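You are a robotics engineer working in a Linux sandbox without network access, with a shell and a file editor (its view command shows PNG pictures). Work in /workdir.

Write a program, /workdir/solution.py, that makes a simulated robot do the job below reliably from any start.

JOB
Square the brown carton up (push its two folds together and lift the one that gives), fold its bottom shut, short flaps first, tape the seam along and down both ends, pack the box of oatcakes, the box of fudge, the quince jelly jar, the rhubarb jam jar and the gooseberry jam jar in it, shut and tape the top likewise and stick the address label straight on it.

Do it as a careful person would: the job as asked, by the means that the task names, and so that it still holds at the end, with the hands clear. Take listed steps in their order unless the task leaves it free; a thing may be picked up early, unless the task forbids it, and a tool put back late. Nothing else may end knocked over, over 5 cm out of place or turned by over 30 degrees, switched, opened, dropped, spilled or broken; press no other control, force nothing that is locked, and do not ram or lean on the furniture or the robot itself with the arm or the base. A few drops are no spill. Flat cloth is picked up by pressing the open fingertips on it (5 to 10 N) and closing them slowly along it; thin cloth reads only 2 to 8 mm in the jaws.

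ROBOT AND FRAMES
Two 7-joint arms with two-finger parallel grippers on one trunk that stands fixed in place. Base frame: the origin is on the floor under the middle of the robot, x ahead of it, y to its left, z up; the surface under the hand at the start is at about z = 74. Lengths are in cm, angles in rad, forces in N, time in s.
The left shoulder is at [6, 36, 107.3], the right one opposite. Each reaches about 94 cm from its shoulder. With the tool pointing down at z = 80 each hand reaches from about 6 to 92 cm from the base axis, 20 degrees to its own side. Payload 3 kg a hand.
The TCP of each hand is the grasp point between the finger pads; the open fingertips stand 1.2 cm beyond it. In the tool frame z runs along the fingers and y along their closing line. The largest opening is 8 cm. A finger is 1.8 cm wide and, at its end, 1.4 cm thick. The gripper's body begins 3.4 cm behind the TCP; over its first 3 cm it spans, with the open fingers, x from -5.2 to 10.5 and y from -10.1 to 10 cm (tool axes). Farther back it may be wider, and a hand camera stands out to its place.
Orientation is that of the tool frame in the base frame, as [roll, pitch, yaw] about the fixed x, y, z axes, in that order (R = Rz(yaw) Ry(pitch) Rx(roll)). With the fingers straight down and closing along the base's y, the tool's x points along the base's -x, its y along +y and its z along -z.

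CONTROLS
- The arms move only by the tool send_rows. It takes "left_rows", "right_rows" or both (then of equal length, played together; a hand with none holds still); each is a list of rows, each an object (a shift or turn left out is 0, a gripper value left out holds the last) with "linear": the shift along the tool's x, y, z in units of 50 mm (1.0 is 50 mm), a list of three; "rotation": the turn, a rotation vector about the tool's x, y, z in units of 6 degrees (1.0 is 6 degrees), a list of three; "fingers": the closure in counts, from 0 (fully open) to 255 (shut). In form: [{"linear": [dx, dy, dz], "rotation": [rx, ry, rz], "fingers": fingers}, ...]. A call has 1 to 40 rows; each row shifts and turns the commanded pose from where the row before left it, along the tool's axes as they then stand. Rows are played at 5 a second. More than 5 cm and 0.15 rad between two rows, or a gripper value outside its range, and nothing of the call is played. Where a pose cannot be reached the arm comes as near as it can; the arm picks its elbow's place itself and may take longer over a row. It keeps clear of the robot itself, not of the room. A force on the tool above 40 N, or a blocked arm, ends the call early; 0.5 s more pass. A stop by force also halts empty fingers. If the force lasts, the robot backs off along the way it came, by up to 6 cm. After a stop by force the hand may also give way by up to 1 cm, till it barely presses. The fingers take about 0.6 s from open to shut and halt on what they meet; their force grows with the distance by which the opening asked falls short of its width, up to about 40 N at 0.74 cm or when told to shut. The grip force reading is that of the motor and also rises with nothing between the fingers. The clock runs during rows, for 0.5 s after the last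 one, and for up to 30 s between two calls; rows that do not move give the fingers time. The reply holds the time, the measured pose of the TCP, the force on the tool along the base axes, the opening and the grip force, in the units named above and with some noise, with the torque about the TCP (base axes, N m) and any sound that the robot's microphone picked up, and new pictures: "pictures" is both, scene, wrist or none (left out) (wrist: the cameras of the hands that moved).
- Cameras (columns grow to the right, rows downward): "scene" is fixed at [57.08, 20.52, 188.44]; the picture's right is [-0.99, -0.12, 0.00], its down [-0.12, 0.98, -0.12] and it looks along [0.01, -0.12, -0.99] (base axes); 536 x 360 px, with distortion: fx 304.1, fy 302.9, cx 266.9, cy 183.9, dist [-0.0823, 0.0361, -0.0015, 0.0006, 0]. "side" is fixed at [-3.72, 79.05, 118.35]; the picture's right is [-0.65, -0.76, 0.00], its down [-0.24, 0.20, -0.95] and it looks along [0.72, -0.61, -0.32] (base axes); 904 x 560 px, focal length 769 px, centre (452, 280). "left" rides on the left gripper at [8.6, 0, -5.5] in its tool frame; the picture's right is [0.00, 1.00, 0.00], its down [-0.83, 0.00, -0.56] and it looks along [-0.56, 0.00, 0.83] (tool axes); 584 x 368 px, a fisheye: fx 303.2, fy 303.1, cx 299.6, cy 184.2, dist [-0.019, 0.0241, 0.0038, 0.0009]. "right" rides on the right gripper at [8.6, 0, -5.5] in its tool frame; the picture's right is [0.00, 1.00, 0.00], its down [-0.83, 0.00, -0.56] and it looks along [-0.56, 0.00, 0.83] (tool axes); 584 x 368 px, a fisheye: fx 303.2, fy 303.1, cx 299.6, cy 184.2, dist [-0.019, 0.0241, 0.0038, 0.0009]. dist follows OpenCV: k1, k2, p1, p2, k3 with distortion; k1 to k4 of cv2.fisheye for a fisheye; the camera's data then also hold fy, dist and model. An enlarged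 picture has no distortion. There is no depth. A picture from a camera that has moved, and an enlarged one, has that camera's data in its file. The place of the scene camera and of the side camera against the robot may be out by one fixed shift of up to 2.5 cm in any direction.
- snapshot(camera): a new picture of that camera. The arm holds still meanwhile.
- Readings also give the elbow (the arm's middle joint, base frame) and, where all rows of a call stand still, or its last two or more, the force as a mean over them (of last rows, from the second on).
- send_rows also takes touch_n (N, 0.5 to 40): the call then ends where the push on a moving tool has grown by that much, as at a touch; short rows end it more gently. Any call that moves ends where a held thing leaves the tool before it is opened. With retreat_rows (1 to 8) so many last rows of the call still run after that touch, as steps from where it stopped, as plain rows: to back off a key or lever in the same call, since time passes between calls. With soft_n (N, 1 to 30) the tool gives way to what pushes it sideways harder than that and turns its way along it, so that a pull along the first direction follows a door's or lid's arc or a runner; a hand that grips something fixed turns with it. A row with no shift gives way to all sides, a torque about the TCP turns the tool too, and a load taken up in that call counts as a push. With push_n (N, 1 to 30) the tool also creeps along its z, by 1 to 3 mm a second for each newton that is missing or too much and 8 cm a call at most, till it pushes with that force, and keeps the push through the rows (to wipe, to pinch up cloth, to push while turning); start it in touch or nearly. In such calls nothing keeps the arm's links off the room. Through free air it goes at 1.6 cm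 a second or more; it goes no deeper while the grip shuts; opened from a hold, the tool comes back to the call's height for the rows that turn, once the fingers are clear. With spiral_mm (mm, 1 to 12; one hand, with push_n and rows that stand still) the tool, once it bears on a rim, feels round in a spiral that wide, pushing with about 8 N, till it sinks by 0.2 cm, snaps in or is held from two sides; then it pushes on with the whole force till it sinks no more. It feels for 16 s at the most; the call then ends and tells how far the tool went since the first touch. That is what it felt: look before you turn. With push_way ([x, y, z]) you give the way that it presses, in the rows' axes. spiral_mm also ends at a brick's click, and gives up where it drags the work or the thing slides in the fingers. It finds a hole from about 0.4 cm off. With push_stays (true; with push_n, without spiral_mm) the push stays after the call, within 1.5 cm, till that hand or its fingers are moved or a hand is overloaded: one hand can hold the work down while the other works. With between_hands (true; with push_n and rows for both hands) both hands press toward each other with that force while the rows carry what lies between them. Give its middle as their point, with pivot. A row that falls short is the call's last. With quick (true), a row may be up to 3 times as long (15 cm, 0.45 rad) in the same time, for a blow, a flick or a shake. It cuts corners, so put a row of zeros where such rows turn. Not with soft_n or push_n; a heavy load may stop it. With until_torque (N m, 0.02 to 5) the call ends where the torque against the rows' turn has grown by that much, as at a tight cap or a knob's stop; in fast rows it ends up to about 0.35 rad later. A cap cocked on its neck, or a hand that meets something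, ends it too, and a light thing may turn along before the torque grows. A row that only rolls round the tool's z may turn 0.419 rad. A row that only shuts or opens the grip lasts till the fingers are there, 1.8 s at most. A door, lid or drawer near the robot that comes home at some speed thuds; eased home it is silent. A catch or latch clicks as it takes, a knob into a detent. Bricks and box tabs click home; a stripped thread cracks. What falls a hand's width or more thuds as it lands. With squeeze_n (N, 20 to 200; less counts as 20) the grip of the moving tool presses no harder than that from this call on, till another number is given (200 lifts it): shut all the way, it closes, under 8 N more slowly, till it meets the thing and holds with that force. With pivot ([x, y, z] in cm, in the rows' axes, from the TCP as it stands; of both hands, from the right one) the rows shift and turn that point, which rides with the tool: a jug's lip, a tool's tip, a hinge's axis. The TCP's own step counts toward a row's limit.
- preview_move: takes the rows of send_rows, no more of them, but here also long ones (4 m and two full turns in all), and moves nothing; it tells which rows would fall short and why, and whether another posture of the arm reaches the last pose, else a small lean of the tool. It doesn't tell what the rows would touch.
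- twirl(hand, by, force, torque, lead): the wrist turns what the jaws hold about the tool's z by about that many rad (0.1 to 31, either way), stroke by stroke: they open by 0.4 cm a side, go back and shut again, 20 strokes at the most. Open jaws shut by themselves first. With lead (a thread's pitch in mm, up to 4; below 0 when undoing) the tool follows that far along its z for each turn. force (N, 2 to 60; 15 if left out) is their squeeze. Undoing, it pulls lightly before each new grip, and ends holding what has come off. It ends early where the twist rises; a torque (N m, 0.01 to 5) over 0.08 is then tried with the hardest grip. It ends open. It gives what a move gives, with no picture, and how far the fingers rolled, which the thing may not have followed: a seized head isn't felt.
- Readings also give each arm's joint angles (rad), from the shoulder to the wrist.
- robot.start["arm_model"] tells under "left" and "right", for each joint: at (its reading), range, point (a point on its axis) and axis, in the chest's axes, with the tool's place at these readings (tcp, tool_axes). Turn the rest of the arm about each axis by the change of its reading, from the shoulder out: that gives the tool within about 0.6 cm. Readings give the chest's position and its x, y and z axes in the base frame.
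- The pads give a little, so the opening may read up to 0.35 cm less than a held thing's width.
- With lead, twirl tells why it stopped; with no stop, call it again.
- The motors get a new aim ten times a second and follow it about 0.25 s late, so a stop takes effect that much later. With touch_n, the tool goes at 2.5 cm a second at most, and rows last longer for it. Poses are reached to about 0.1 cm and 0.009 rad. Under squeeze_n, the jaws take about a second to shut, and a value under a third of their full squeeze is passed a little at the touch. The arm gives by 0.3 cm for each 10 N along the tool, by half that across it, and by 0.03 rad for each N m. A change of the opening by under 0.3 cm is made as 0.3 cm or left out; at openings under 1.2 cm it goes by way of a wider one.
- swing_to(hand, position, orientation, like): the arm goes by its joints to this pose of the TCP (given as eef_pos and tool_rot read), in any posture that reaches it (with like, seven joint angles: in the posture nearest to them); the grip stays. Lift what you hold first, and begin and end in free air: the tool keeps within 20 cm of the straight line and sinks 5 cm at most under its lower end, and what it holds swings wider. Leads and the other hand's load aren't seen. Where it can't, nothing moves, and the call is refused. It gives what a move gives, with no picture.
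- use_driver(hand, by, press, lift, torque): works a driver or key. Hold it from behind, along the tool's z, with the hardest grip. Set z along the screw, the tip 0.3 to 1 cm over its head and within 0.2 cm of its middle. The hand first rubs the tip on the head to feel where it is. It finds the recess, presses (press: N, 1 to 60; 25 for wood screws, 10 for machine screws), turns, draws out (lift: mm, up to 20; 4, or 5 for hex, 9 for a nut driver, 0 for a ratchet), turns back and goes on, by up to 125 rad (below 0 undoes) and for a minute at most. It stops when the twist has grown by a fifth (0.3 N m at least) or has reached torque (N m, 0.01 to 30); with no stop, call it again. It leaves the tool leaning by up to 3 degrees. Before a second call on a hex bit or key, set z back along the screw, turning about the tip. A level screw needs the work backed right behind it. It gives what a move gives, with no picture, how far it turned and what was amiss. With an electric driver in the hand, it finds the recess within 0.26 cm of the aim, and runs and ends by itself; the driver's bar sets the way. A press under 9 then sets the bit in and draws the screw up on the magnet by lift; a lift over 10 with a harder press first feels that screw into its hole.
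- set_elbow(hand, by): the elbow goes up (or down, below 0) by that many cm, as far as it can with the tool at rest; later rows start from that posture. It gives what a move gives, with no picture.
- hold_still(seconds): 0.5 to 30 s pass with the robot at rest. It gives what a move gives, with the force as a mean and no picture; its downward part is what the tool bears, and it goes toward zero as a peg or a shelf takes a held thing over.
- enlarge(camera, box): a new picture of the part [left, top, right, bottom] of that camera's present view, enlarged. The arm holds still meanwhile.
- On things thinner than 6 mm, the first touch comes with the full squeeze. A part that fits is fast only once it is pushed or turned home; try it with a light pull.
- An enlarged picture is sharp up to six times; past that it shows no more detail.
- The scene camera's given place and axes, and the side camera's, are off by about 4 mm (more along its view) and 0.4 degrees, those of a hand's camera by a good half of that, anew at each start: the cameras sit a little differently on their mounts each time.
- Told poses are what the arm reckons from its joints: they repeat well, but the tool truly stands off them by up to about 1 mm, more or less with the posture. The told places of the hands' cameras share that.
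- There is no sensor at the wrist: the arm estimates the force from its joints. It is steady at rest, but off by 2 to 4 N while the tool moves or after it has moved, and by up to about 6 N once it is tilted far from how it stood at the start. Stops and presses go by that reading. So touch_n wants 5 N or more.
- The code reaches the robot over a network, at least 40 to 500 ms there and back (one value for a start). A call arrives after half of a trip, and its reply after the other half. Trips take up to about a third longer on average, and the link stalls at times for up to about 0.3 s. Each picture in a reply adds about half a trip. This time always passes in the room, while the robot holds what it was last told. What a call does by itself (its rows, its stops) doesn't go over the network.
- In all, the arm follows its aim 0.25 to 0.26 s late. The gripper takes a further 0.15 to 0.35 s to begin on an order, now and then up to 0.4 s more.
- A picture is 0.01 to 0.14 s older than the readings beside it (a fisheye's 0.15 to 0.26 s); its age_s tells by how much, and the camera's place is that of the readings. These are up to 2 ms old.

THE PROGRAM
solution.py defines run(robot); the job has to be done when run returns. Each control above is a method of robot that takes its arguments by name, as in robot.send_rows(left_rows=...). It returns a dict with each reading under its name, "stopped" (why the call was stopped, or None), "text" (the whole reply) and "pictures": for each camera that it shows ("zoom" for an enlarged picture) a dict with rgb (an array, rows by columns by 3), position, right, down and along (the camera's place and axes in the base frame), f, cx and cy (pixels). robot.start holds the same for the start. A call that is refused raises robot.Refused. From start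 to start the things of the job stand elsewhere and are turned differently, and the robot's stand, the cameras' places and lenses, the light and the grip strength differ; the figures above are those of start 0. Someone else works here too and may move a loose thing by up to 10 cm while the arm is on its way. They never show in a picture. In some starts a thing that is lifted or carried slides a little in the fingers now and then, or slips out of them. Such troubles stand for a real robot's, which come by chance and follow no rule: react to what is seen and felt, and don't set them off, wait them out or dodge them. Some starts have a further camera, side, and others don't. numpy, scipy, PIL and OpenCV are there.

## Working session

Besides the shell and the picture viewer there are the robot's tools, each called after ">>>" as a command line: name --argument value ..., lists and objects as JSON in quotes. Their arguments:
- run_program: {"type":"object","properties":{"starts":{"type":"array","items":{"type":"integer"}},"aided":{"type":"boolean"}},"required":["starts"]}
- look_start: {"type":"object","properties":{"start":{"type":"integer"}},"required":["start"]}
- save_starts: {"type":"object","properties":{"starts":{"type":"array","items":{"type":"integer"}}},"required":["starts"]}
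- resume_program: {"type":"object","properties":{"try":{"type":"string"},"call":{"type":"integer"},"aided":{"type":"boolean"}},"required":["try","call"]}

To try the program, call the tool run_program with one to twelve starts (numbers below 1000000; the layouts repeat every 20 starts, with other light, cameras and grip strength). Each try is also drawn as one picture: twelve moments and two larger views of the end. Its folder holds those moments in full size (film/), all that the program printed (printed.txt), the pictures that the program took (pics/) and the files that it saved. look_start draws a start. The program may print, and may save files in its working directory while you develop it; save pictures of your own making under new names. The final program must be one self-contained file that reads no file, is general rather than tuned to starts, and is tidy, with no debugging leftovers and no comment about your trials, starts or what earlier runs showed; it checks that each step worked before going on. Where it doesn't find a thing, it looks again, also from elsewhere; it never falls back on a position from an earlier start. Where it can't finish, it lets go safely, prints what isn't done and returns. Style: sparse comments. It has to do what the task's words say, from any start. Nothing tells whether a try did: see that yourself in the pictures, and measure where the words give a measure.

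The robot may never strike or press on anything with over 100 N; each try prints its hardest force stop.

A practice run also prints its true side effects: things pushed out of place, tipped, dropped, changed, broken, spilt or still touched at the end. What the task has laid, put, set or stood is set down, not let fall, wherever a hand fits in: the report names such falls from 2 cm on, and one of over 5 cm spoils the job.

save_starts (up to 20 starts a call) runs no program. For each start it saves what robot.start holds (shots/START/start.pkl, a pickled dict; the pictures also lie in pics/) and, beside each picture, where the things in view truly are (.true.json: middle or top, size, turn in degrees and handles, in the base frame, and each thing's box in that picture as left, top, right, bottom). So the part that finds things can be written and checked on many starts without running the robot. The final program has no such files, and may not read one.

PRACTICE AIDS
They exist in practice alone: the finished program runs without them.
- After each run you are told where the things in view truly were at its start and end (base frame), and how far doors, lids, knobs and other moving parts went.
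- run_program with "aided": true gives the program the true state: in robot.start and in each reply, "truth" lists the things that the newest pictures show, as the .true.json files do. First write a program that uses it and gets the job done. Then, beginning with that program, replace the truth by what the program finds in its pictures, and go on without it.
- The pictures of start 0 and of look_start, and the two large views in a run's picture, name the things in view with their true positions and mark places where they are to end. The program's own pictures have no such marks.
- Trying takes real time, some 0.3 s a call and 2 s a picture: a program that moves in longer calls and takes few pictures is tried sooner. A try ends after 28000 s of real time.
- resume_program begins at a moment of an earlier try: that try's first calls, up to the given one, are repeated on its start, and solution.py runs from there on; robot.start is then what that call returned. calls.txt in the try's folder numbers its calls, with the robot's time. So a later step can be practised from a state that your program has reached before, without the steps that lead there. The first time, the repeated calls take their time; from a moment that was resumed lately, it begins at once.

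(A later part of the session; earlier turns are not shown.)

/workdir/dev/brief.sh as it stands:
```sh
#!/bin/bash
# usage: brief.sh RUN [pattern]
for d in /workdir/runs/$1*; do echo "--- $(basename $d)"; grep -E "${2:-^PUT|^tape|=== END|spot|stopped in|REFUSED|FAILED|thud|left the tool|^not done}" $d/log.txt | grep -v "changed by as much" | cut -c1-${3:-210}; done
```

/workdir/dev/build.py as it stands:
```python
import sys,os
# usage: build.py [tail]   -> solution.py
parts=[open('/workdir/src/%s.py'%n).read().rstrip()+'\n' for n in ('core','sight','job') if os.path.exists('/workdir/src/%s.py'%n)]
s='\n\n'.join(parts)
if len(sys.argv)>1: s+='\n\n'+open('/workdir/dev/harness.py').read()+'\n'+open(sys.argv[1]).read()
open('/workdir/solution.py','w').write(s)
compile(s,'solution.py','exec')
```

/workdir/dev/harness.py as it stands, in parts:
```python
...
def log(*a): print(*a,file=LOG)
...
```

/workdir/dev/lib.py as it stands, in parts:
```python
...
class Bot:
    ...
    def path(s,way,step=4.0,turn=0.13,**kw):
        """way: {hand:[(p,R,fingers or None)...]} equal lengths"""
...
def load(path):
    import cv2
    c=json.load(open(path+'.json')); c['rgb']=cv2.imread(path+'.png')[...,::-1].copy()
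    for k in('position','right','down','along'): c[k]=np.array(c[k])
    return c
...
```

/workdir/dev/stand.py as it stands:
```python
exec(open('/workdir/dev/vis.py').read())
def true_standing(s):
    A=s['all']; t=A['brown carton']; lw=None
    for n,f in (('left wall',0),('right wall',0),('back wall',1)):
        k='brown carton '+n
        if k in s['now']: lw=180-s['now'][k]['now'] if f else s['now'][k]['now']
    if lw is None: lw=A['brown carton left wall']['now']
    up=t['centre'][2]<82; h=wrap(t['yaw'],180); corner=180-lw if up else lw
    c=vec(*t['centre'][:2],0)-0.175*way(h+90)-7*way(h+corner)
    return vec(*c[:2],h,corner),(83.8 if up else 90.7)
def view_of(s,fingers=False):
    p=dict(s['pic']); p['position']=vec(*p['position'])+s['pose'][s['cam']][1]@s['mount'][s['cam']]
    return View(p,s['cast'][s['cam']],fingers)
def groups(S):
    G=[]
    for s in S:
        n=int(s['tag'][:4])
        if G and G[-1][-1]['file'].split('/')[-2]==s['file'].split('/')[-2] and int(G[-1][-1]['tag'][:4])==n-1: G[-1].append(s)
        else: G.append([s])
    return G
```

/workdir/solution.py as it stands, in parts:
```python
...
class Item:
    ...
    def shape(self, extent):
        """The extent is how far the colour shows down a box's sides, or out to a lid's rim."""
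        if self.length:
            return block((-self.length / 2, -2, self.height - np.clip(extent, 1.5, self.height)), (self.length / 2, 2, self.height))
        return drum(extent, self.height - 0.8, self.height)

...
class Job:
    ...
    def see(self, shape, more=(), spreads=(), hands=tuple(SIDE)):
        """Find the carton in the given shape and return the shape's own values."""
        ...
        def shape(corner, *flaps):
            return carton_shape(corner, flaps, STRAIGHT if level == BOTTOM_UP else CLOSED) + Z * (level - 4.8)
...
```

>>> run_program --starts '[20,21,23,24,30,35]' --aided true

```text
start 20: the program crashed; ended at 0 s after 0 calls; force stops 0; side effects: none; picture: runs/057_start20/film.png
truly, at the start (base frame, cm): brown carton middle [63.1, 11.4, 74.2], turned -83.0 degrees; box of oatcakes middle [69.7, 50.8, 77.4], turned -41.0 degrees; brown carton inside top [58.9, 10.9, 81.3], turned -83.0 degrees; box of fudge middle [69.3, 39.6, 77.1], turned -41.0 degrees; quince jelly jar middle [55.1, 37.6, 77.5], turned -41.0 degrees; rhubarb jam jar middle [62.6, 32.5, 77.5], turned -41.0 degrees; gooseberry jam jar middle [61.0, 44.4, 77.5], turned -41.0 degrees; address label middle [59.2, -40.1, 81.5], turned -104.0 degrees; brown carton back bottom flap middle [56.6, -3.5, 75.1], turned to 0.0 degrees (shut 90.0, open 0.0); brown carton right bottom flap middle [57.4, -6.5, 74.4], turned to -0.0 degrees (shut 90.0, open 0.0); brown carton back wall middle [64.9, -2.4, 75.1], turned to 178.0 degrees (shut 90.0, open 0.0); brown carton right wall middle [65.3, -5.5, 74.4], turned to 2.0 degrees (shut 90.0, open 0.0); red tape gun middle [60.2, -25.6, 76.9], turned 0.0 degrees; brown carton right top flap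 middle [73.2, -4.4, 74.4], turned to -0.0 degrees (shut 90.0, open 0.0); brown carton back top flap middle [73.2, -1.4, 75.1], turned to 0.0 degrees (shut 90.0, open 0.0); brown carton front bottom flap middle [54.8, 10.3, 74.2], turned to 0.0 degrees (shut 90.0, open 0.0)
truly, at the end (base frame, cm): brown carton middle [63.1, 11.4, 74.2], turned -83.0 degrees; box of oatcakes middle [69.7, 50.8, 77.4], turned -41.0 degrees; brown carton inside top [58.9, 10.9, 81.3], turned -83.0 degrees; box of fudge middle [69.3, 39.6, 77.1], turned -41.0 degrees; quince jelly jar middle [55.1, 37.6, 77.5], turned -41.0 degrees; rhubarb jam jar middle [62.6, 32.5, 77.5], turned -41.0 degrees; gooseberry jam jar middle [61.0, 44.4, 77.5], turned -41.0 degrees; address label middle [59.2, -40.1, 81.5], turned -104.0 degrees; brown carton back bottom flap middle [56.6, -3.5, 75.1], turned to 0.0 degrees (shut 90.0, open 0.0); brown carton right bottom flap middle [57.4, -6.5, 74.4], turned to -0.0 degrees (shut 90.0, open 0.0); brown carton back wall middle [64.9, -2.4, 75.1], turned to 178.0 degrees (shut 90.0, open 0.0); brown carton right wall middle [65.3, -5.5, 74.4], turned to 2.0 degrees (shut 90.0, open 0.0); red tape gun middle [60.2, -25.6, 76.9], turned 0.0 degrees; brown carton right top flap middle [73.2, -4.4, 74.4], turned to -0.0 degrees (shut 90.0, open 0.0); brown carton back top flap middle [73.2, -1.4, 75.1], turned to 0.0 degrees (shut 90.0, open 0.0); brown carton front bottom flap middle [54.8, 10.3, 74.2], turned to 0.0 degrees (shut 90.0, open 0.0)
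truly, parts that move: brown carton back bottom flap turns from 90 (shut) to 0 (open) degrees: 0 at the start, 0 to 0 on the way, 0 at the end; brown carton right bottom flap turns from 90 (shut) to 0 (open) degrees: -0 at the start, -0 to -0 on the way, -0 at the end; brown carton back wall turns from 90 (shut) to 0 (open) degrees: 178 at the start, 178 to 178 on the way, 178 at the end; brown carton right wall turns from 90 (shut) to 0 (open) degrees: 2 at the start, 2 to 2 on the way, 2 at the end; brown carton right top flap turns from 90 (shut) to 0 (open) degrees: -0 at the start, -0 to -0 on the way, -0 at the end; brown carton back top flap turns from 90 (shut) to 0 (open) degrees: 0 at the start, 0 to 0 on the way, 0 at the end; brown carton front bottom flap turns from 90 (shut) to 0 (open) degrees: 0 at the start, 0 to 0 on the way, 0 at the end
Traceback (most recent call last):
  File "solution.py", line 1193, in run
    try: trial(robot)
         ~~~~~^^^^^^^
  File "solution.py", line 1268, in trial
    def trial(robot): whole(robot)
                      ~~~~~^^^^^^^
  File "solution.py", line 1261, in whole
    save_state(job,str(k)); log('=== STEP',k,name,'call',CALLS[0],'t=%.0f'%job.arms.state['time_s'])
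                            ~~~^^^^^^^^^^^^^^^^^^^^^^^^^^^^^^^^^^^^^^^^^^^^^^^^^^^^^^^^^^^^^^^^^^^^^
  File "solution.py", line 1158, in log
    def log(*a): print(*a,file=LOG)
                 ~~~~~^^^^^^^^^^^^^
TypeError: log() got an unexpected keyword argument 'file'

During handling of the above exception, another exception occurred:

Traceback (most recent call last):
  File "solution.py", line 1194, in run
    except Exception as e: log('FAILED',repr(e)[:200],[(x.name,x.lineno) for x in traceback.extract_tb(e.__traceback__)][2:])
                           ~~~^^^^^^^^^^^^^^^^^^^^^^^^^^^^^^^^^^^^^^^^^^^^^^^^^^^^^^^^^^^^^^^^^^^^^^^^^^^^^^^^^^^^^^^^^^^^^^^
  File "solution.py", line 1158, in log
    def log(*a): print(*a,file=LOG)
                 ~~~~~^^^^^^^^^^^^^
TypeError: log() got an unexpected keyword argument 'file'

start 21: the program crashed; ended at 0 s after 0 calls; force stops 0; side effects: none; picture: runs/057_start21/film.png
truly, at the start (base frame, cm): brown carton middle [45.9, 12.6, 74.2], turned -91.0 degrees; box of oatcakes middle [54.0, 37.0, 77.4], turned -143.0 degrees; brown carton inside top [41.7, 12.7, 81.3], turned -91.0 degrees; box of fudge middle [43.1, 39.8, 77.1], turned -143.0 degrees; quince jelly jar middle [44.2, 54.1, 77.5], turned -143.0 degrees; rhubarb jam jar middle [37.6, 47.9, 77.5], turned -143.0 degrees; gooseberry jam jar middle [49.6, 46.9, 77.5], turned -143.0 degrees; address label middle [49.3, -38.8, 81.5], turned -99.0 degrees; carton leaflet middle [75.7, 7.0, 87.3], turned -91.0 degrees; brown carton back top flap middle [53.9, -1.6, 75.1], turned to 0.0 degrees (shut 90.0, open 0.0); preserves tray middle [46.3, 43.8, 74.5], turned -143.0 degrees; brown carton back wall middle [45.5, -1.4,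 75.1], turned to 178.0 degrees (shut 90.0, open 0.0); brown carton front top flap middle [54.2, 12.4, 74.2], turned to 0.0 degrees (shut 90.0, open 0.0); brown carton left top flap middle [53.9, 15.4, 74.8], turned to 0.0 degrees (shut 90.0, open 0.0); brown carton left wall middle [45.9, 15.6, 74.8], turned to 2.0 degrees (shut 90.0, open 0.0); brown carton back bottom flap middle [37.1, -1.1, 75.1], turned to 0.0 degrees (shut 90.0, open 0.0)
truly, at the end (base frame, cm): brown carton middle [45.9, 12.6, 74.2], turned -91.0 degrees; box of oatcakes middle [54.0, 37.0, 77.4], turned -143.0 degrees; brown carton inside top [41.7, 12.7, 81.3], turned -91.0 degrees; box of fudge middle [43.1, 39.8, 77.1], turned -143.0 degrees; quince jelly jar middle [44.2, 54.1, 77.5], turned -143.0 degrees; rhubarb jam jar middle [37.6, 47.9, 77.5], turned -143.0 degrees; gooseberry jam jar middle [49.6, 46.9, 77.5], turned -143.0 degrees; address label middle [49.3, -38.8, 81.5], turned -99.0 degrees; carton leaflet middle [75.7, 7.0, 87.3], turned -91.0 degrees; brown carton back top flap middle [53.9, -1.6, 75.1], turned to 0.0 degrees (shut 90.0, open 0.0); preserves tray middle [46.3, 43.8, 74.5], turned -143.0 degrees; brown carton back wall middle [45.5, -1.4, 75.1], turned to 178.0 degrees (shut 90.0, open 0.0); brown carton front top flap middle [54.2, 12.4, 74.2], turned to 0.0 degrees (shut 90.0, open 0.0); brown carton left top flap middle [53.9, 15.4, 74.8], turned to 0.0 degrees (shut 90.0, open 0.0); brown carton left wall middle [45.9, 15.6, 74.8], turned to 2.0 degrees (shut 90.0, open 0.0); brown carton back bottom flap middle [37.1, -1.1, 75.1], turned to 0.0 degrees (shut 90.0, open 0.0)
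truly, parts that move: brown carton back top flap turns from 90 (shut) to 0 (open) degrees: 0 at the start, 0 to 0 on the way, 0 at the end; brown carton back wall turns from 90 (shut) to 0 (open) degrees: 178 at the start, 178 to 178 on the way, 178 at the end; brown carton front top flap turns from 90 (shut) to 0 (open) degrees: 0 at the start, 0 to 0 on the way, 0 at the end; brown carton left top flap turns from 90 (shut) to 0 (open) degrees: 0 at the start, 0 to 0 on the way, 0 at the end; brown carton left wall turns from 90 (shut) to 0 (open) degrees: 2 at the start, 2 to 2 on the way, 2 at the end; brown carton back bottom flap turns from 90 (shut) to 0 (open) degrees: 0 at the start, 0 to 0 on the way, 0 at the end
Traceback (most recent call last):
  File "solution.py", line 1193, in run
    try: trial(robot)
         ~~~~~^^^^^^^
  File "solution.py", line 1268, in trial
    def trial(robot): whole(robot)
                      ~~~~~^^^^^^^
  File "solution.py", line 1261, in whole
    save_state(job,str(k)); log('=== STEP',k,name,'call',CALLS[0],'t=%.0f'%job.arms.state['time_s'])
                            ~~~^^^^^^^^^^^^^^^^^^^^^^^^^^^^^^^^^^^^^^^^^^^^^^^^^^^^^^^^^^^^^^^^^^^^^
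  File "solution.py", line 1158, in log
    def log(*a): print(*a,file=LOG)
                 ~~~~~^^^^^^^^^^^^^
TypeError: log() got an unexpected keyword argument 'file'

During handling of the above exception, another exception occurred:

Traceback (most recent call last):
  File "solution.py", line 1194, in run
    except Exception as e: log('FAILED',repr(e)[:200],[(x.name,x.lineno) for x in traceback.extract_tb(e.__traceback__)][2:])
                           ~~~^^^^^^^^^^^^^^^^^^^^^^^^^^^^^^^^^^^^^^^^^^^^^^^^^^^^^^^^^^^^^^^^^^^^^^^^^^^^^^^^^^^^^^^^^^^^^^^
  File "solution.py", line 1158, in log
    def log(*a): print(*a,file=LOG)
                 ~~~~~^^^^^^^^^^^^^
TypeError: log() got an unexpected keyword argument 'file'

start 23: the program crashed; ended at 0 s after 0 calls; force stops 0; side effects: none; picture: runs/057_start23/film.png
truly, at the start (base frame, cm): brown carton middle [66.2, 1.9, 74.2], turned -114.0 degrees; box of oatcakes middle [79.1, 26.8, 77.4], turned -170.0 degrees; brown carton inside top [62.3, 3.6, 81.3], turned -114.0 degrees; box of fudge middle [70.6, 34.2, 77.1], turned -170.0 degrees; quince jelly jar middle [78.0, 46.5, 77.5], turned -170.0 degrees; rhubarb jam jar middle [69.3, 43.8, 77.5], turned -170.0 degrees; gooseberry jam jar middle [79.6, 37.6, 77.5], turned -169.0 degrees; address label middle [62.1, -49.6, 81.5], turned -103.0 degrees; brown carton back top flap middle [68.2, -14.2, 75.1], turned to 0.0 degrees (shut 90.0, open 0.0); brown carton back wall middle [60.5, -10.9, 75.1], turned to 178.0 degrees (shut 90.0, open 0.0); brown carton back bottom flap middle [52.8, -7.5, 75.1], turned to 0.0 degrees (shut 90.0, open 0.0); brown carton right bottom flap middle [52.0, -10.4, 74.4], turned to -0.0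 degrees (shut 90.0, open 0.0); red tape gun middle [64.9, -35.1, 76.9], turned 0.0 degrees; brown carton front top flap middle [73.8, -1.4, 74.2], turned to 0.0 degrees (shut 90.0, open 0.0); brown carton left top flap middle [74.7, 1.5, 74.8], turned to 0.0 degrees (shut 90.0, open 0.0); brown carton left wall middle [67.4, 4.7, 74.8], turned to 2.0 degrees (shut 90.0, open 0.0)
truly, at the end (base frame, cm): brown carton middle [66.2, 1.9, 74.2], turned -114.0 degrees; box of oatcakes middle [79.1, 26.8, 77.4], turned -170.0 degrees; brown carton inside top [62.3, 3.6, 81.3], turned -114.0 degrees; box of fudge middle [70.6, 34.2, 77.1], turned -170.0 degrees; quince jelly jar middle [78.0, 46.5, 77.5], turned -170.0 degrees; rhubarb jam jar middle [69.3, 43.8, 77.5], turned -170.0 degrees; gooseberry jam jar middle [79.6, 37.6, 77.5], turned -169.0 degrees; address label middle [62.1, -49.6, 81.5], turned -103.0 degrees; brown carton back top flap middle [68.2, -14.2, 75.1], turned to 0.0 degrees (shut 90.0, open 0.0); brown carton back wall middle [60.5, -10.9, 75.1], turned to 178.0 degrees (shut 90.0, open 0.0); brown carton back bottom flap middle [52.8, -7.5, 75.1], turned to 0.0 degrees (shut 90.0, open 0.0); brown carton right bottom flap middle [52.0, -10.4, 74.4], turned to -0.0 degrees (shut 90.0, open 0.0); red tape gun middle [64.9, -35.1, 76.9], turned 0.0 degrees; brown carton front top flap middle [73.8, -1.4, 74.2], turned to 0.0 degrees (shut 90.0, open 0.0); brown carton left top flap middle [74.7, 1.5, 74.8], turned to 0.0 degrees (shut 90.0, open 0.0); brown carton left wall middle [67.4, 4.7, 74.8], turned to 2.0 degrees (shut 90.0, open 0.0)
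truly, parts that move: brown carton back top flap turns from 90 (shut) to 0 (open) degrees: 0 at the start, 0 to 0 on the way, 0 at the end; brown carton back wall turns from 90 (shut) to 0 (open) degrees: 178 at the start, 178 to 178 on the way, 178 at the end; brown carton back bottom flap turns from 90 (shut) to 0 (open) degrees: 0 at the start, 0 to 0 on the way, 0 at the end; brown carton right bottom flap turns from 90 (shut) to 0 (open) degrees: -0 at the start, -0 to -0 on the way, -0 at the end; brown carton front top flap turns from 90 (shut) to 0 (open) degrees: 0 at the start, 0 to 0 on the way, 0 at the end; brown carton left top flap turns from 90 (shut) to 0 (open) degrees: 0 at the start, 0 to 0 on the way, 0 at the end; brown carton left wall turns from 90 (shut) to 0 (open) degrees: 2 at the start, 2 to 2 on the way, 2 at the end
Traceback (most recent call last):
  File "solution.py", line 1193, in run
    try: trial(robot)
         ~~~~~^^^^^^^
  File "solution.py", line 1268, in trial
    def trial(robot): whole(robot)
                      ~~~~~^^^^^^^
  File "solution.py", line 1261, in whole
    save_state(job,str(k)); log('=== STEP',k,name,'call',CALLS[0],'t=%.0f'%job.arms.state['time_s'])
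                            ~~~^^^^^^^^^^^^^^^^^^^^^^^^^^^^^^^^^^^^^^^^^^^^^^^^^^^^^^^^^^^^^^^^^^^^^
  File "solution.py", line 1158, in log
    def log(*a): print(*a,file=LOG)
                 ~~~~~^^^^^^^^^^^^^
TypeError: log() got an unexpected keyword argument 'file'

During handling of the above exception, another exception occurred:

Traceback (most recent call last):
  File "solution.py", line 1194, in run
    except Exception as e: log('FAILED',repr(e)[:200],[(x.name,x.lineno) for x in traceback.extract_tb(e.__traceback__)][2:])
                           ~~~^^^^^^^^^^^^^^^^^^^^^^^^^^^^^^^^^^^^^^^^^^^^^^^^^^^^^^^^^^^^^^^^^^^^^^^^^^^^^^^^^^^^^^^^^^^^^^^
  File "solution.py", line 1158, in log
    def log(*a): print(*a,file=LOG)
                 ~~~~~^^^^^^^^^^^^^
TypeError: log() got an unexpected keyword argument 'file'

start 24: the program crashed; ended at 0 s after 0 calls; force stops 0; side effects: none; picture: runs/057_start24/film.png
truly, at the start (base frame, cm): brown carton middle [64.7, 17.0, 74.2], turned -107.0 degrees; box of oatcakes middle [87.2, 42.6, 77.4], turned -138.0 degrees; brown carton inside top [60.6, 18.2, 81.3], turned -107.0 degrees; box of fudge middle [76.1, 44.3, 77.1], turned -138.0 degrees; quince jelly jar middle [75.9, 58.6, 77.5], turned -138.0 degrees; rhubarb jam jar middle [69.9, 51.8, 77.5], turned -138.0 degrees; gooseberry jam jar middle [82.0, 52.0, 77.5], turned -138.0 degrees; address label middle [66.6, -35.5, 81.5], turned -91.0 degrees; brown carton back top flap middle [68.6, 1.2, 75.1], turned to 0.0 degrees (shut 90.0, open 0.0); brown carton back wall middle [60.6, 3.6, 75.1], turned to 178.0 degrees (shut 90.0, open 0.0); brown carton back bottom flap middle [52.6, 6.0, 75.1], turned to 0.0 degrees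 (shut 90.0, open 0.0); brown carton right bottom flap middle [52.1, 3.1, 74.4], turned to -0.0 degrees (shut 90.0, open 0.0); brown carton front top flap middle [72.7, 14.5, 74.2], turned to 0.0 degrees (shut 90.0, open 0.0); red tape gun middle [67.2, -21.0, 76.9], turned 2.0 degrees; brown carton left top flap middle [73.2, 17.5, 74.8], turned to 0.0 degrees (shut 90.0, open 0.0); brown carton left wall middle [65.5, 19.9, 74.8], turned to 2.0 degrees (shut 90.0, open 0.0)
truly, at the end (base frame, cm): brown carton middle [64.7, 17.0, 74.2], turned -107.0 degrees; box of oatcakes middle [87.2, 42.6, 77.4], turned -138.0 degrees; brown carton inside top [60.6, 18.2, 81.3], turned -107.0 degrees; box of fudge middle [76.1, 44.3, 77.1], turned -138.0 degrees; quince jelly jar middle [75.9, 58.6, 77.5], turned -138.0 degrees; rhubarb jam jar middle [69.9, 51.8, 77.5], turned -138.0 degrees; gooseberry jam jar middle [82.0, 52.0, 77.5], turned -138.0 degrees; address label middle [66.6, -35.5, 81.5], turned -91.0 degrees; brown carton back top flap middle [68.6, 1.2, 75.1], turned to 0.0 degrees (shut 90.0, open 0.0); brown carton back wall middle [60.6, 3.6, 75.1], turned to 178.0 degrees (shut 90.0, open 0.0); brown carton back bottom flap middle [52.6, 6.0, 75.1], turned to 0.0 degrees (shut 90.0, open 0.0); brown carton right bottom flap middle [52.1, 3.1, 74.4], turned to -0.0 degrees (shut 90.0, open 0.0); brown carton front top flap middle [72.7, 14.5, 74.2], turned to 0.0 degrees (shut 90.0, open 0.0); red tape gun middle [67.2, -21.0, 76.9], turned 2.0 degrees; brown carton left top flap middle [73.2, 17.5, 74.8], turned to 0.0 degrees (shut 90.0, open 0.0); brown carton left wall middle [65.5, 19.9, 74.8], turned to 2.0 degrees (shut 90.0, open 0.0)
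truly, parts that move: brown carton back top flap turns from 90 (shut) to 0 (open) degrees: 0 at the start, 0 to 0 on the way, 0 at the end; brown carton back wall turns from 90 (shut) to 0 (open) degrees: 178 at the start, 178 to 178 on the way, 178 at the end; brown carton back bottom flap turns from 90 (shut) to 0 (open) degrees: 0 at the start, 0 to 0 on the way, 0 at the end; brown carton right bottom flap turns from 90 (shut) to 0 (open) degrees: -0 at the start, -0 to -0 on the way, -0 at the end; brown carton front top flap turns from 90 (shut) to 0 (open) degrees: 0 at the start, 0 to 0 on the way, 0 at the end; brown carton left top flap turns from 90 (shut) to 0 (open) degrees: 0 at the start, 0 to 0 on the way, 0 at the end; brown carton left wall turns from 90 (shut) to 0 (open) degrees: 2 at the start, 2 to 2 on the way, 2 at the end
Traceback (most recent call last):
  File "solution.py", line 1193, in run
    try: trial(robot)
         ~~~~~^^^^^^^
  File "solution.py", line 1268, in trial
    def trial(robot): whole(robot)
                      ~~~~~^^^^^^^
  File "solution.py", line 1261, in whole
    save_state(job,str(k)); log('=== STEP',k,name,'call',CALLS[0],'t=%.0f'%job.arms.state['time_s'])
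                            ~~~^^^^^^^^^^^^^^^^^^^^^^^^^^^^^^^^^^^^^^^^^^^^^^^^^^^^^^^^^^^^^^^^^^^^^
  File "solution.py", line 1158, in log
    def log(*a): print(*a,file=LOG)
                 ~~~~~^^^^^^^^^^^^^
TypeError: log() got an unexpected keyword argument 'file'

During handling of the above exception, another exception occurred:

Traceback (most recent call last):
  File "solution.py", line 1194, in run
    except Exception as e: log('FAILED',repr(e)[:200],[(x.name,x.lineno) for x in traceback.extract_tb(e.__traceback__)][2:])
                           ~~~^^^^^^^^^^^^^^^^^^^^^^^^^^^^^^^^^^^^^^^^^^^^^^^^^^^^^^^^^^^^^^^^^^^^^^^^^^^^^^^^^^^^^^^^^^^^^^^
  File "solution.py", line 1158, in log
    def log(*a): print(*a,file=LOG)
                 ~~~~~^^^^^^^^^^^^^
TypeError: log() got an unexpected keyword argument 'file'

start 30: the program crashed; ended at 0 s after 0 calls; force stops 0; side effects: none; picture: runs/057_start30/film.png
truly, at the start (base frame, cm): brown carton middle [50.5, -1.3, 74.2], turned -94.0 degrees; box of oatcakes middle [65.4, 41.2, 77.4], turned -73.0 degrees; brown carton inside top [46.3, -1.0, 81.3], turned -94.0 degrees; box of fudge middle [59.1, 31.9, 77.1], turned -73.0 degrees; quince jelly jar middle [46.0, 37.8, 77.5], turned -73.0 degrees; rhubarb jam jar middle [49.7, 29.5, 77.5], turned -73.0 degrees; gooseberry jam jar middle [54.6, 40.5, 77.5], turned -73.0 degrees; address label middle [55.2, -48.4, 81.5], turned -92.0 degrees; brown carton back top flap middle [57.8, -15.8, 75.1], turned to 0.0 degrees (shut 90.0, open 0.0); brown carton back wall middle [49.5, -15.2, 75.1], turned to 178.0 degrees (shut 90.0, open 0.0); preserves tray middle [56.4, 36.4, 74.5], turned -73.0 degrees; brown carton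 back bottom flap middle [41.1, -14.6, 75.1], turned to 0.0 degrees (shut 90.0, open 0.0); brown carton front top flap middle [58.8, -1.9, 74.2], turned to 0.0 degrees (shut 90.0, open 0.0); brown carton right bottom flap middle [41.3, -17.7, 74.4], turned to -0.0 degrees (shut 90.0, open 0.0); brown carton left top flap middle [58.6, 1.1, 74.8], turned to 0.0 degrees (shut 90.0, open 0.0); brown carton left wall middle [50.7, 1.7, 74.8], turned to 2.0 degrees (shut 90.0, open 0.0)
truly, at the end (base frame, cm): brown carton middle [50.5, -1.3, 74.2], turned -94.0 degrees; box of oatcakes middle [65.4, 41.2, 77.4], turned -73.0 degrees; brown carton inside top [46.3, -1.0, 81.3], turned -94.0 degrees; box of fudge middle [59.1, 31.9, 77.1], turned -73.0 degrees; quince jelly jar middle [46.0, 37.8, 77.5], turned -73.0 degrees; rhubarb jam jar middle [49.7, 29.5, 77.5], turned -73.0 degrees; gooseberry jam jar middle [54.6, 40.5, 77.5], turned -73.0 degrees; address label middle [55.2, -48.4, 81.5], turned -92.0 degrees; brown carton back top flap middle [57.8, -15.8, 75.1], turned to 0.0 degrees (shut 90.0, open 0.0); brown carton back wall middle [49.5, -15.2, 75.1], turned to 178.0 degrees (shut 90.0, open 0.0); preserves tray middle [56.4, 36.4, 74.5], turned -73.0 degrees; brown carton back bottom flap middle [41.1, -14.6, 75.1], turned to 0.0 degrees (shut 90.0, open 0.0); brown carton front top flap middle [58.8, -1.9, 74.2], turned to 0.0 degrees (shut 90.0, open 0.0); brown carton right bottom flap middle [41.3, -17.7, 74.4], turned to -0.0 degrees (shut 90.0, open 0.0); brown carton left top flap middle [58.6, 1.1, 74.8], turned to 0.0 degrees (shut 90.0, open 0.0); brown carton left wall middle [50.7, 1.7, 74.8], turned to 2.0 degrees (shut 90.0, open 0.0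)
truly, parts that move: brown carton back top flap turns from 90 (shut) to 0 (open) degrees: 0 at the start, 0 to 0 on the way, 0 at the end; brown carton back wall turns from 90 (shut) to 0 (open) degrees: 178 at the start, 178 to 178 on the way, 178 at the end; brown carton back bottom flap turns from 90 (shut) to 0 (open) degrees: 0 at the start, 0 to 0 on the way, 0 at the end; brown carton front top flap turns from 90 (shut) to 0 (open) degrees: 0 at the start, 0 to 0 on the way, 0 at the end; brown carton right bottom flap turns from 90 (shut) to 0 (open) degrees: -0 at the start, -0 to -0 on the way, -0 at the end; brown carton left top flap turns from 90 (shut) to 0 (open) degrees: 0 at the start, 0 to 0 on the way, 0 at the end; brown carton left wall turns from 90 (shut) to 0 (open) degrees: 2 at the start, 2 to 2 on the way, 2 at the end
Traceback (most recent call last):
  File "solution.py", line 1193, in run
    try: trial(robot)
         ~~~~~^^^^^^^
  File "solution.py", line 1268, in trial
    def trial(robot): whole(robot)
                      ~~~~~^^^^^^^
  File "solution.py", line 1261, in whole
    save_state(job,str(k)); log('=== STEP',k,name,'call',CALLS[0],'t=%.0f'%job.arms.state['time_s'])
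                            ~~~^^^^^^^^^^^^^^^^^^^^^^^^^^^^^^^^^^^^^^^^^^^^^^^^^^^^^^^^^^^^^^^^^^^^^
  File "solution.py", line 1158, in log
    def log(*a): print(*a,file=LOG)
                 ~~~~~^^^^^^^^^^^^^
TypeError: log() got an unexpected keyword argument 'file'

During handling of the above exception, another exception occurred:

Traceback (most recent call last):
  File "solution.py", line 1194, in run
    except Exception as e: log('FAILED',repr(e)[:200],[(x.name,x.lineno) for x in traceback.extract_tb(e.__traceback__)][2:])
                           ~~~^^^^^^^^^^^^^^^^^^^^^^^^^^^^^^^^^^^^^^^^^^^^^^^^^^^^^^^^^^^^^^^^^^^^^^^^^^^^^^^^^^^^^^^^^^^^^^^
  File "solution.py", line 1158, in log
    def log(*a): print(*a,file=LOG)
                 ~~~~~^^^^^^^^^^^^^
TypeError: log() got an unexpected keyword argument 'file'

start 35: the program crashed; ended at 0 s after 0 calls; force stops 0; side effects: none; picture: runs/057_start35/film.png
truly, at the start (base frame, cm): brown carton middle [47.3, 6.9, 74.2], turned -103.0 degrees; box of oatcakes middle [63.6, 35.4, 77.4], turned -122.0 degrees; brown carton inside top [43.2, 7.8, 81.3], turned -103.0 degrees; box of fudge middle [52.5, 34.1, 77.1], turned -122.0 degrees; quince jelly jar middle [48.4, 47.8, 77.5], turned -122.0 degrees; rhubarb jam jar middle [44.5, 39.6, 77.5], turned -122.0 degrees; gooseberry jam jar middle [56.0, 43.0, 77.5], turned -122.0 degrees; address label middle [53.6, -46.0, 81.5], turned -87.0 degrees; brown carton back wall middle [44.1, -6.7, 75.1], turned to 178.0 degrees (shut 90.0, open 0.0); brown carton back top flap middle [52.2, -8.7, 75.1], turned to 0.0 degrees (shut 90.0, open 0.0); brown carton back bottom flap middle [35.9, -4.8, 75.1], turned to 0.0 degrees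 (shut 90.0, open 0.0); brown carton front top flap middle [55.5, 4.9, 74.2], turned to 0.0 degrees (shut 90.0, open 0.0); brown carton right bottom flap middle [35.6, -7.8, 74.4], turned to -0.0 degrees (shut 90.0, open 0.0); brown carton left wall middle [48.0, 9.8, 74.8], turned to 2.0 degrees (shut 90.0, open 0.0); brown carton left top flap middle [55.8, 8.0, 74.8], turned to 0.0 degrees (shut 90.0, open 0.0); brown carton front bottom flap middle [39.1, 8.8, 74.2], turned to 0.0 degrees (shut 90.0, open 0.0)
truly, at the end (base frame, cm): brown carton middle [47.3, 6.9, 74.2], turned -103.0 degrees; box of oatcakes middle [63.6, 35.4, 77.4], turned -122.0 degrees; brown carton inside top [43.2, 7.8, 81.3], turned -103.0 degrees; box of fudge middle [52.5, 34.1, 77.1], turned -122.0 degrees; quince jelly jar middle [48.4, 47.8, 77.5], turned -122.0 degrees; rhubarb jam jar middle [44.5, 39.6, 77.5], turned -122.0 degrees; gooseberry jam jar middle [56.0, 43.0, 77.5], turned -122.0 degrees; address label middle [53.6, -46.0, 81.5], turned -87.0 degrees; brown carton back wall middle [44.1, -6.7, 75.1], turned to 178.0 degrees (shut 90.0, open 0.0); brown carton back top flap middle [52.2, -8.7, 75.1], turned to 0.0 degrees (shut 90.0, open 0.0); brown carton back bottom flap middle [35.9, -4.8, 75.1], turned to 0.0 degrees (shut 90.0, open 0.0); brown carton front top flap middle [55.5, 4.9, 74.2], turned to 0.0 degrees (shut 90.0, open 0.0); brown carton right bottom flap middle [35.6, -7.8, 74.4], turned to -0.0 degrees (shut 90.0, open 0.0); brown carton left wall middle [48.0, 9.8, 74.8], turned to 2.0 degrees (shut 90.0, open 0.0); brown carton left top flap middle [55.8, 8.0, 74.8], turned to 0.0 degrees (shut 90.0, open 0.0); brown carton front bottom flap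 middle [39.1, 8.8, 74.2], turned to 0.0 degrees (shut 90.0, open 0.0)
truly, parts that move: brown carton back wall turns from 90 (shut) to 0 (open) degrees: 178 at the start, 178 to 178 on the way, 178 at the end; brown carton back top flap turns from 90 (shut) to 0 (open) degrees: 0 at the start, 0 to 0 on the way, 0 at the end; brown carton back bottom flap turns from 90 (shut) to 0 (open) degrees: 0 at the start, 0 to 0 on the way, 0 at the end; brown carton front top flap turns from 90 (shut) to 0 (open) degrees: 0 at the start, 0 to 0 on the way, 0 at the end; brown carton right bottom flap turns from 90 (shut) to 0 (open) degrees: -0 at the start, -0 to -0 on the way, -0 at the end; brown carton left wall turns from 90 (shut) to 0 (open) degrees: 2 at the start, 2 to 2 on the way, 2 at the end; brown carton left top flap turns from 90 (shut) to 0 (open) degrees: 0 at the start, 0 to 0 on the way, 0 at the end; brown carton front bottom flap turns from 90 (shut) to 0 (open) degrees: 0 at the start, 0 to 0 on the way, 0 at the end
Traceback (most recent call last):
  File "solution.py", line 1193, in run
    try: trial(robot)
         ~~~~~^^^^^^^
  File "solution.py", line 1268, in trial
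    def trial(robot): whole(robot)
                      ~~~~~^^^^^^^
  File "solution.py", line 1261, in whole
    save_state(job,str(k)); log('=== STEP',k,name,'call',CALLS[0],'t=%.0f'%job.arms.state['time_s'])
                            ~~~^^^^^^^^^^^^^^^^^^^^^^^^^^^^^^^^^^^^^^^^^^^^^^^^^^^^^^^^^^^^^^^^^^^^^
  File "solution.py", line 1158, in log
    def log(*a): print(*a,file=LOG)
                 ~~~~~^^^^^^^^^^^^^
TypeError: log() got an unexpected keyword argument 'file'

During handling of the above exception, another exception occurred:

Traceback (most recent call last):
  File "solution.py", line 1194, in run
    except Exception as e: log('FAILED',repr(e)[:200],[(x.name,x.lineno) for x in traceback.extract_tb(e.__traceback__)][2:])
                           ~~~^^^^^^^^^^^^^^^^^^^^^^^^^^^^^^^^^^^^^^^^^^^^^^^^^^^^^^^^^^^^^^^^^^^^^^^^^^^^^^^^^^^^^^^^^^^^^^^
  File "solution.py", line 1158, in log
    def log(*a): print(*a,file=LOG)
                 ~~~~~^^^^^^^^^^^^^
TypeError: log() got an unexpected keyword argument 'file'
```

```bash
cd /workdir; dev/brief.sh 057
```

```text
--- 057_start20
--- 057_start21
--- 057_start23
--- 057_start24
--- 057_start30
--- 057_start35
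```

```bash
cd /workdir; sed -i "s/^def log(\*a): print(\*a,file=LOG)/def log(*a): LOG.write(' '.join(map(str,a))+'\\\\n')/" dev/harness.py; grep -n "def log" dev/harness.py
cat > dev/smoke.py <<'E'
# runs solution.py (dev build) on a fake robot: catches typos; pictures are replayed from run 055_start22
import os,sys,pickle,glob,numpy as np,cv2
from scipy.spatial.transform import Rotation as R
os.makedirs('/tmp/smoke_start22',exist_ok=True); os.chdir('/tmp/smoke_start22'); os.system('rm -f *')
G={'__name__':'sol'}; exec(compile(open('/workdir/solution.py').read(),'solution.py','exec'),G)
SH=[pickle.load(open(f,'rb')) for f in sorted(glob.glob('/workdir/runs/055_start22/shot_*.pkl'))]
class Fake:
    class Refused(Exception): pass
    def __init__(s):
        s.start=pickle.load(open('/workdir/shots/2/start.pkl','rb')); s.s={k:v for k,v in s.start.items() if k!='pictures'}; s.s.update(stopped=None,text=''); s.n=0
    def r(s,dt,text=''): s.s['time_s']+=dt; return dict(s.s,text=text)
    def send_rows(s,**k):
        import traceback; st=[x.name for x in traceback.extract_stack()]
        for h in ('left','right'):
            p=np.array(s.s[h+'_eef_pos']); r=R.from_euler('xyz',s.s[h+'_tool_rot'])
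            for row in k.get(h+'_rows',[]):
                assert np.linalg.norm(row['linear'])<=1.001 and np.linalg.norm(row['rotation'])*np.radians(6)<=0.1501
                p=p+r.apply(np.array(row['linear'])*5); r=r*R.from_rotvec(np.array(row['rotation'])*np.radians(6)); n=len(k[h+'_rows'])
                if 'fingers' in row:
                    w=8*(1-row['fingers']/255)
                    if w<0.1: w=2.2 if any('gun' in x for x in st) else 4.0 if 'pick' in st else 0.32 if any('stand_' in x for x in st) else 0
                    s.s[h+'_width']=w
            s.s[h+'_eef_pos']=list(p); s.s[h+'_tool_rot']=list(r.as_euler('xyz'))
        return s.r(n/5+.7,'heard: rip, snap' if 'tape' in st else '')
    def swing_to(s,hand,position,orientation,like): s.s[hand+'_eef_pos']=position; s.s[hand+'_tool_rot']=orientation; return s.r(2.5)
    def hold_still(s,seconds): return s.r(seconds)
    def snapshot(s,camera):
        if s.n<14 and SH[s.n]['cam']==camera: d=SH[s.n]; s.n+=1
        else: d=[x for x in SH[2:4] if x['cam']==camera][0]
        p=dict(d['pic']); p['rgb']=cv2.imdecode(p['rgb'],1); return dict(s.r(.2),pictures={camera:p})
J=G['Job']; see=J.see
def fake_see(self,shape,more=(),*a,**k):
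    shape(*more)
    if self.arms.robot._r.n<14 if hasattr(self.arms.robot,'_r') else self.arms.robot.n<14: return see(self,shape,more,*a,**k)
    return np.array(more,float)
J.see=fake_see
G['run'](Fake())
if os.path.exists('log.txt'): os.system("grep -E '===|FAILED' log.txt | cut -c1-400 | tail -%s"%(sys.argv[1] if len(sys.argv)>1 else 2))
E
python3 dev/build.py dev/whole.py; python3 dev/smoke.py 20
```

```text
4:def log(*a): LOG.write(' '.join(map(str,a))+'\n')
=== STEP 0 finding the things call 0 t=0
=== STEP 1 checking the cameras call 8 t=8
=== STEP 2 squaring the carton up call 16 t=19
=== STEP 3 standing it bottom up call 41 t=74
=== STEP 4 folding the bottom shut call 52 t=98
=== STEP 5 taping the bottom call 80 t=168
=== STEP 6 turning it over call 119 t=245
=== STEP 7 packing call 141 t=290
=== STEP 8 folding the top shut call 233 t=433
=== STEP 9 taping the top call 261 t=510
=== STEP 10 sticking the label on call 300 t=587
=== END call 331 t=658solution.py:172: UserWarning: Gimbal lock detected. Setting third angle to zero since it is not possible to uniquely determine all angles.
  reply = self.note(self.robot.send_rows(**{h + "_rows": rows[h][first:first + 40] for h in rows}, **options))
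```

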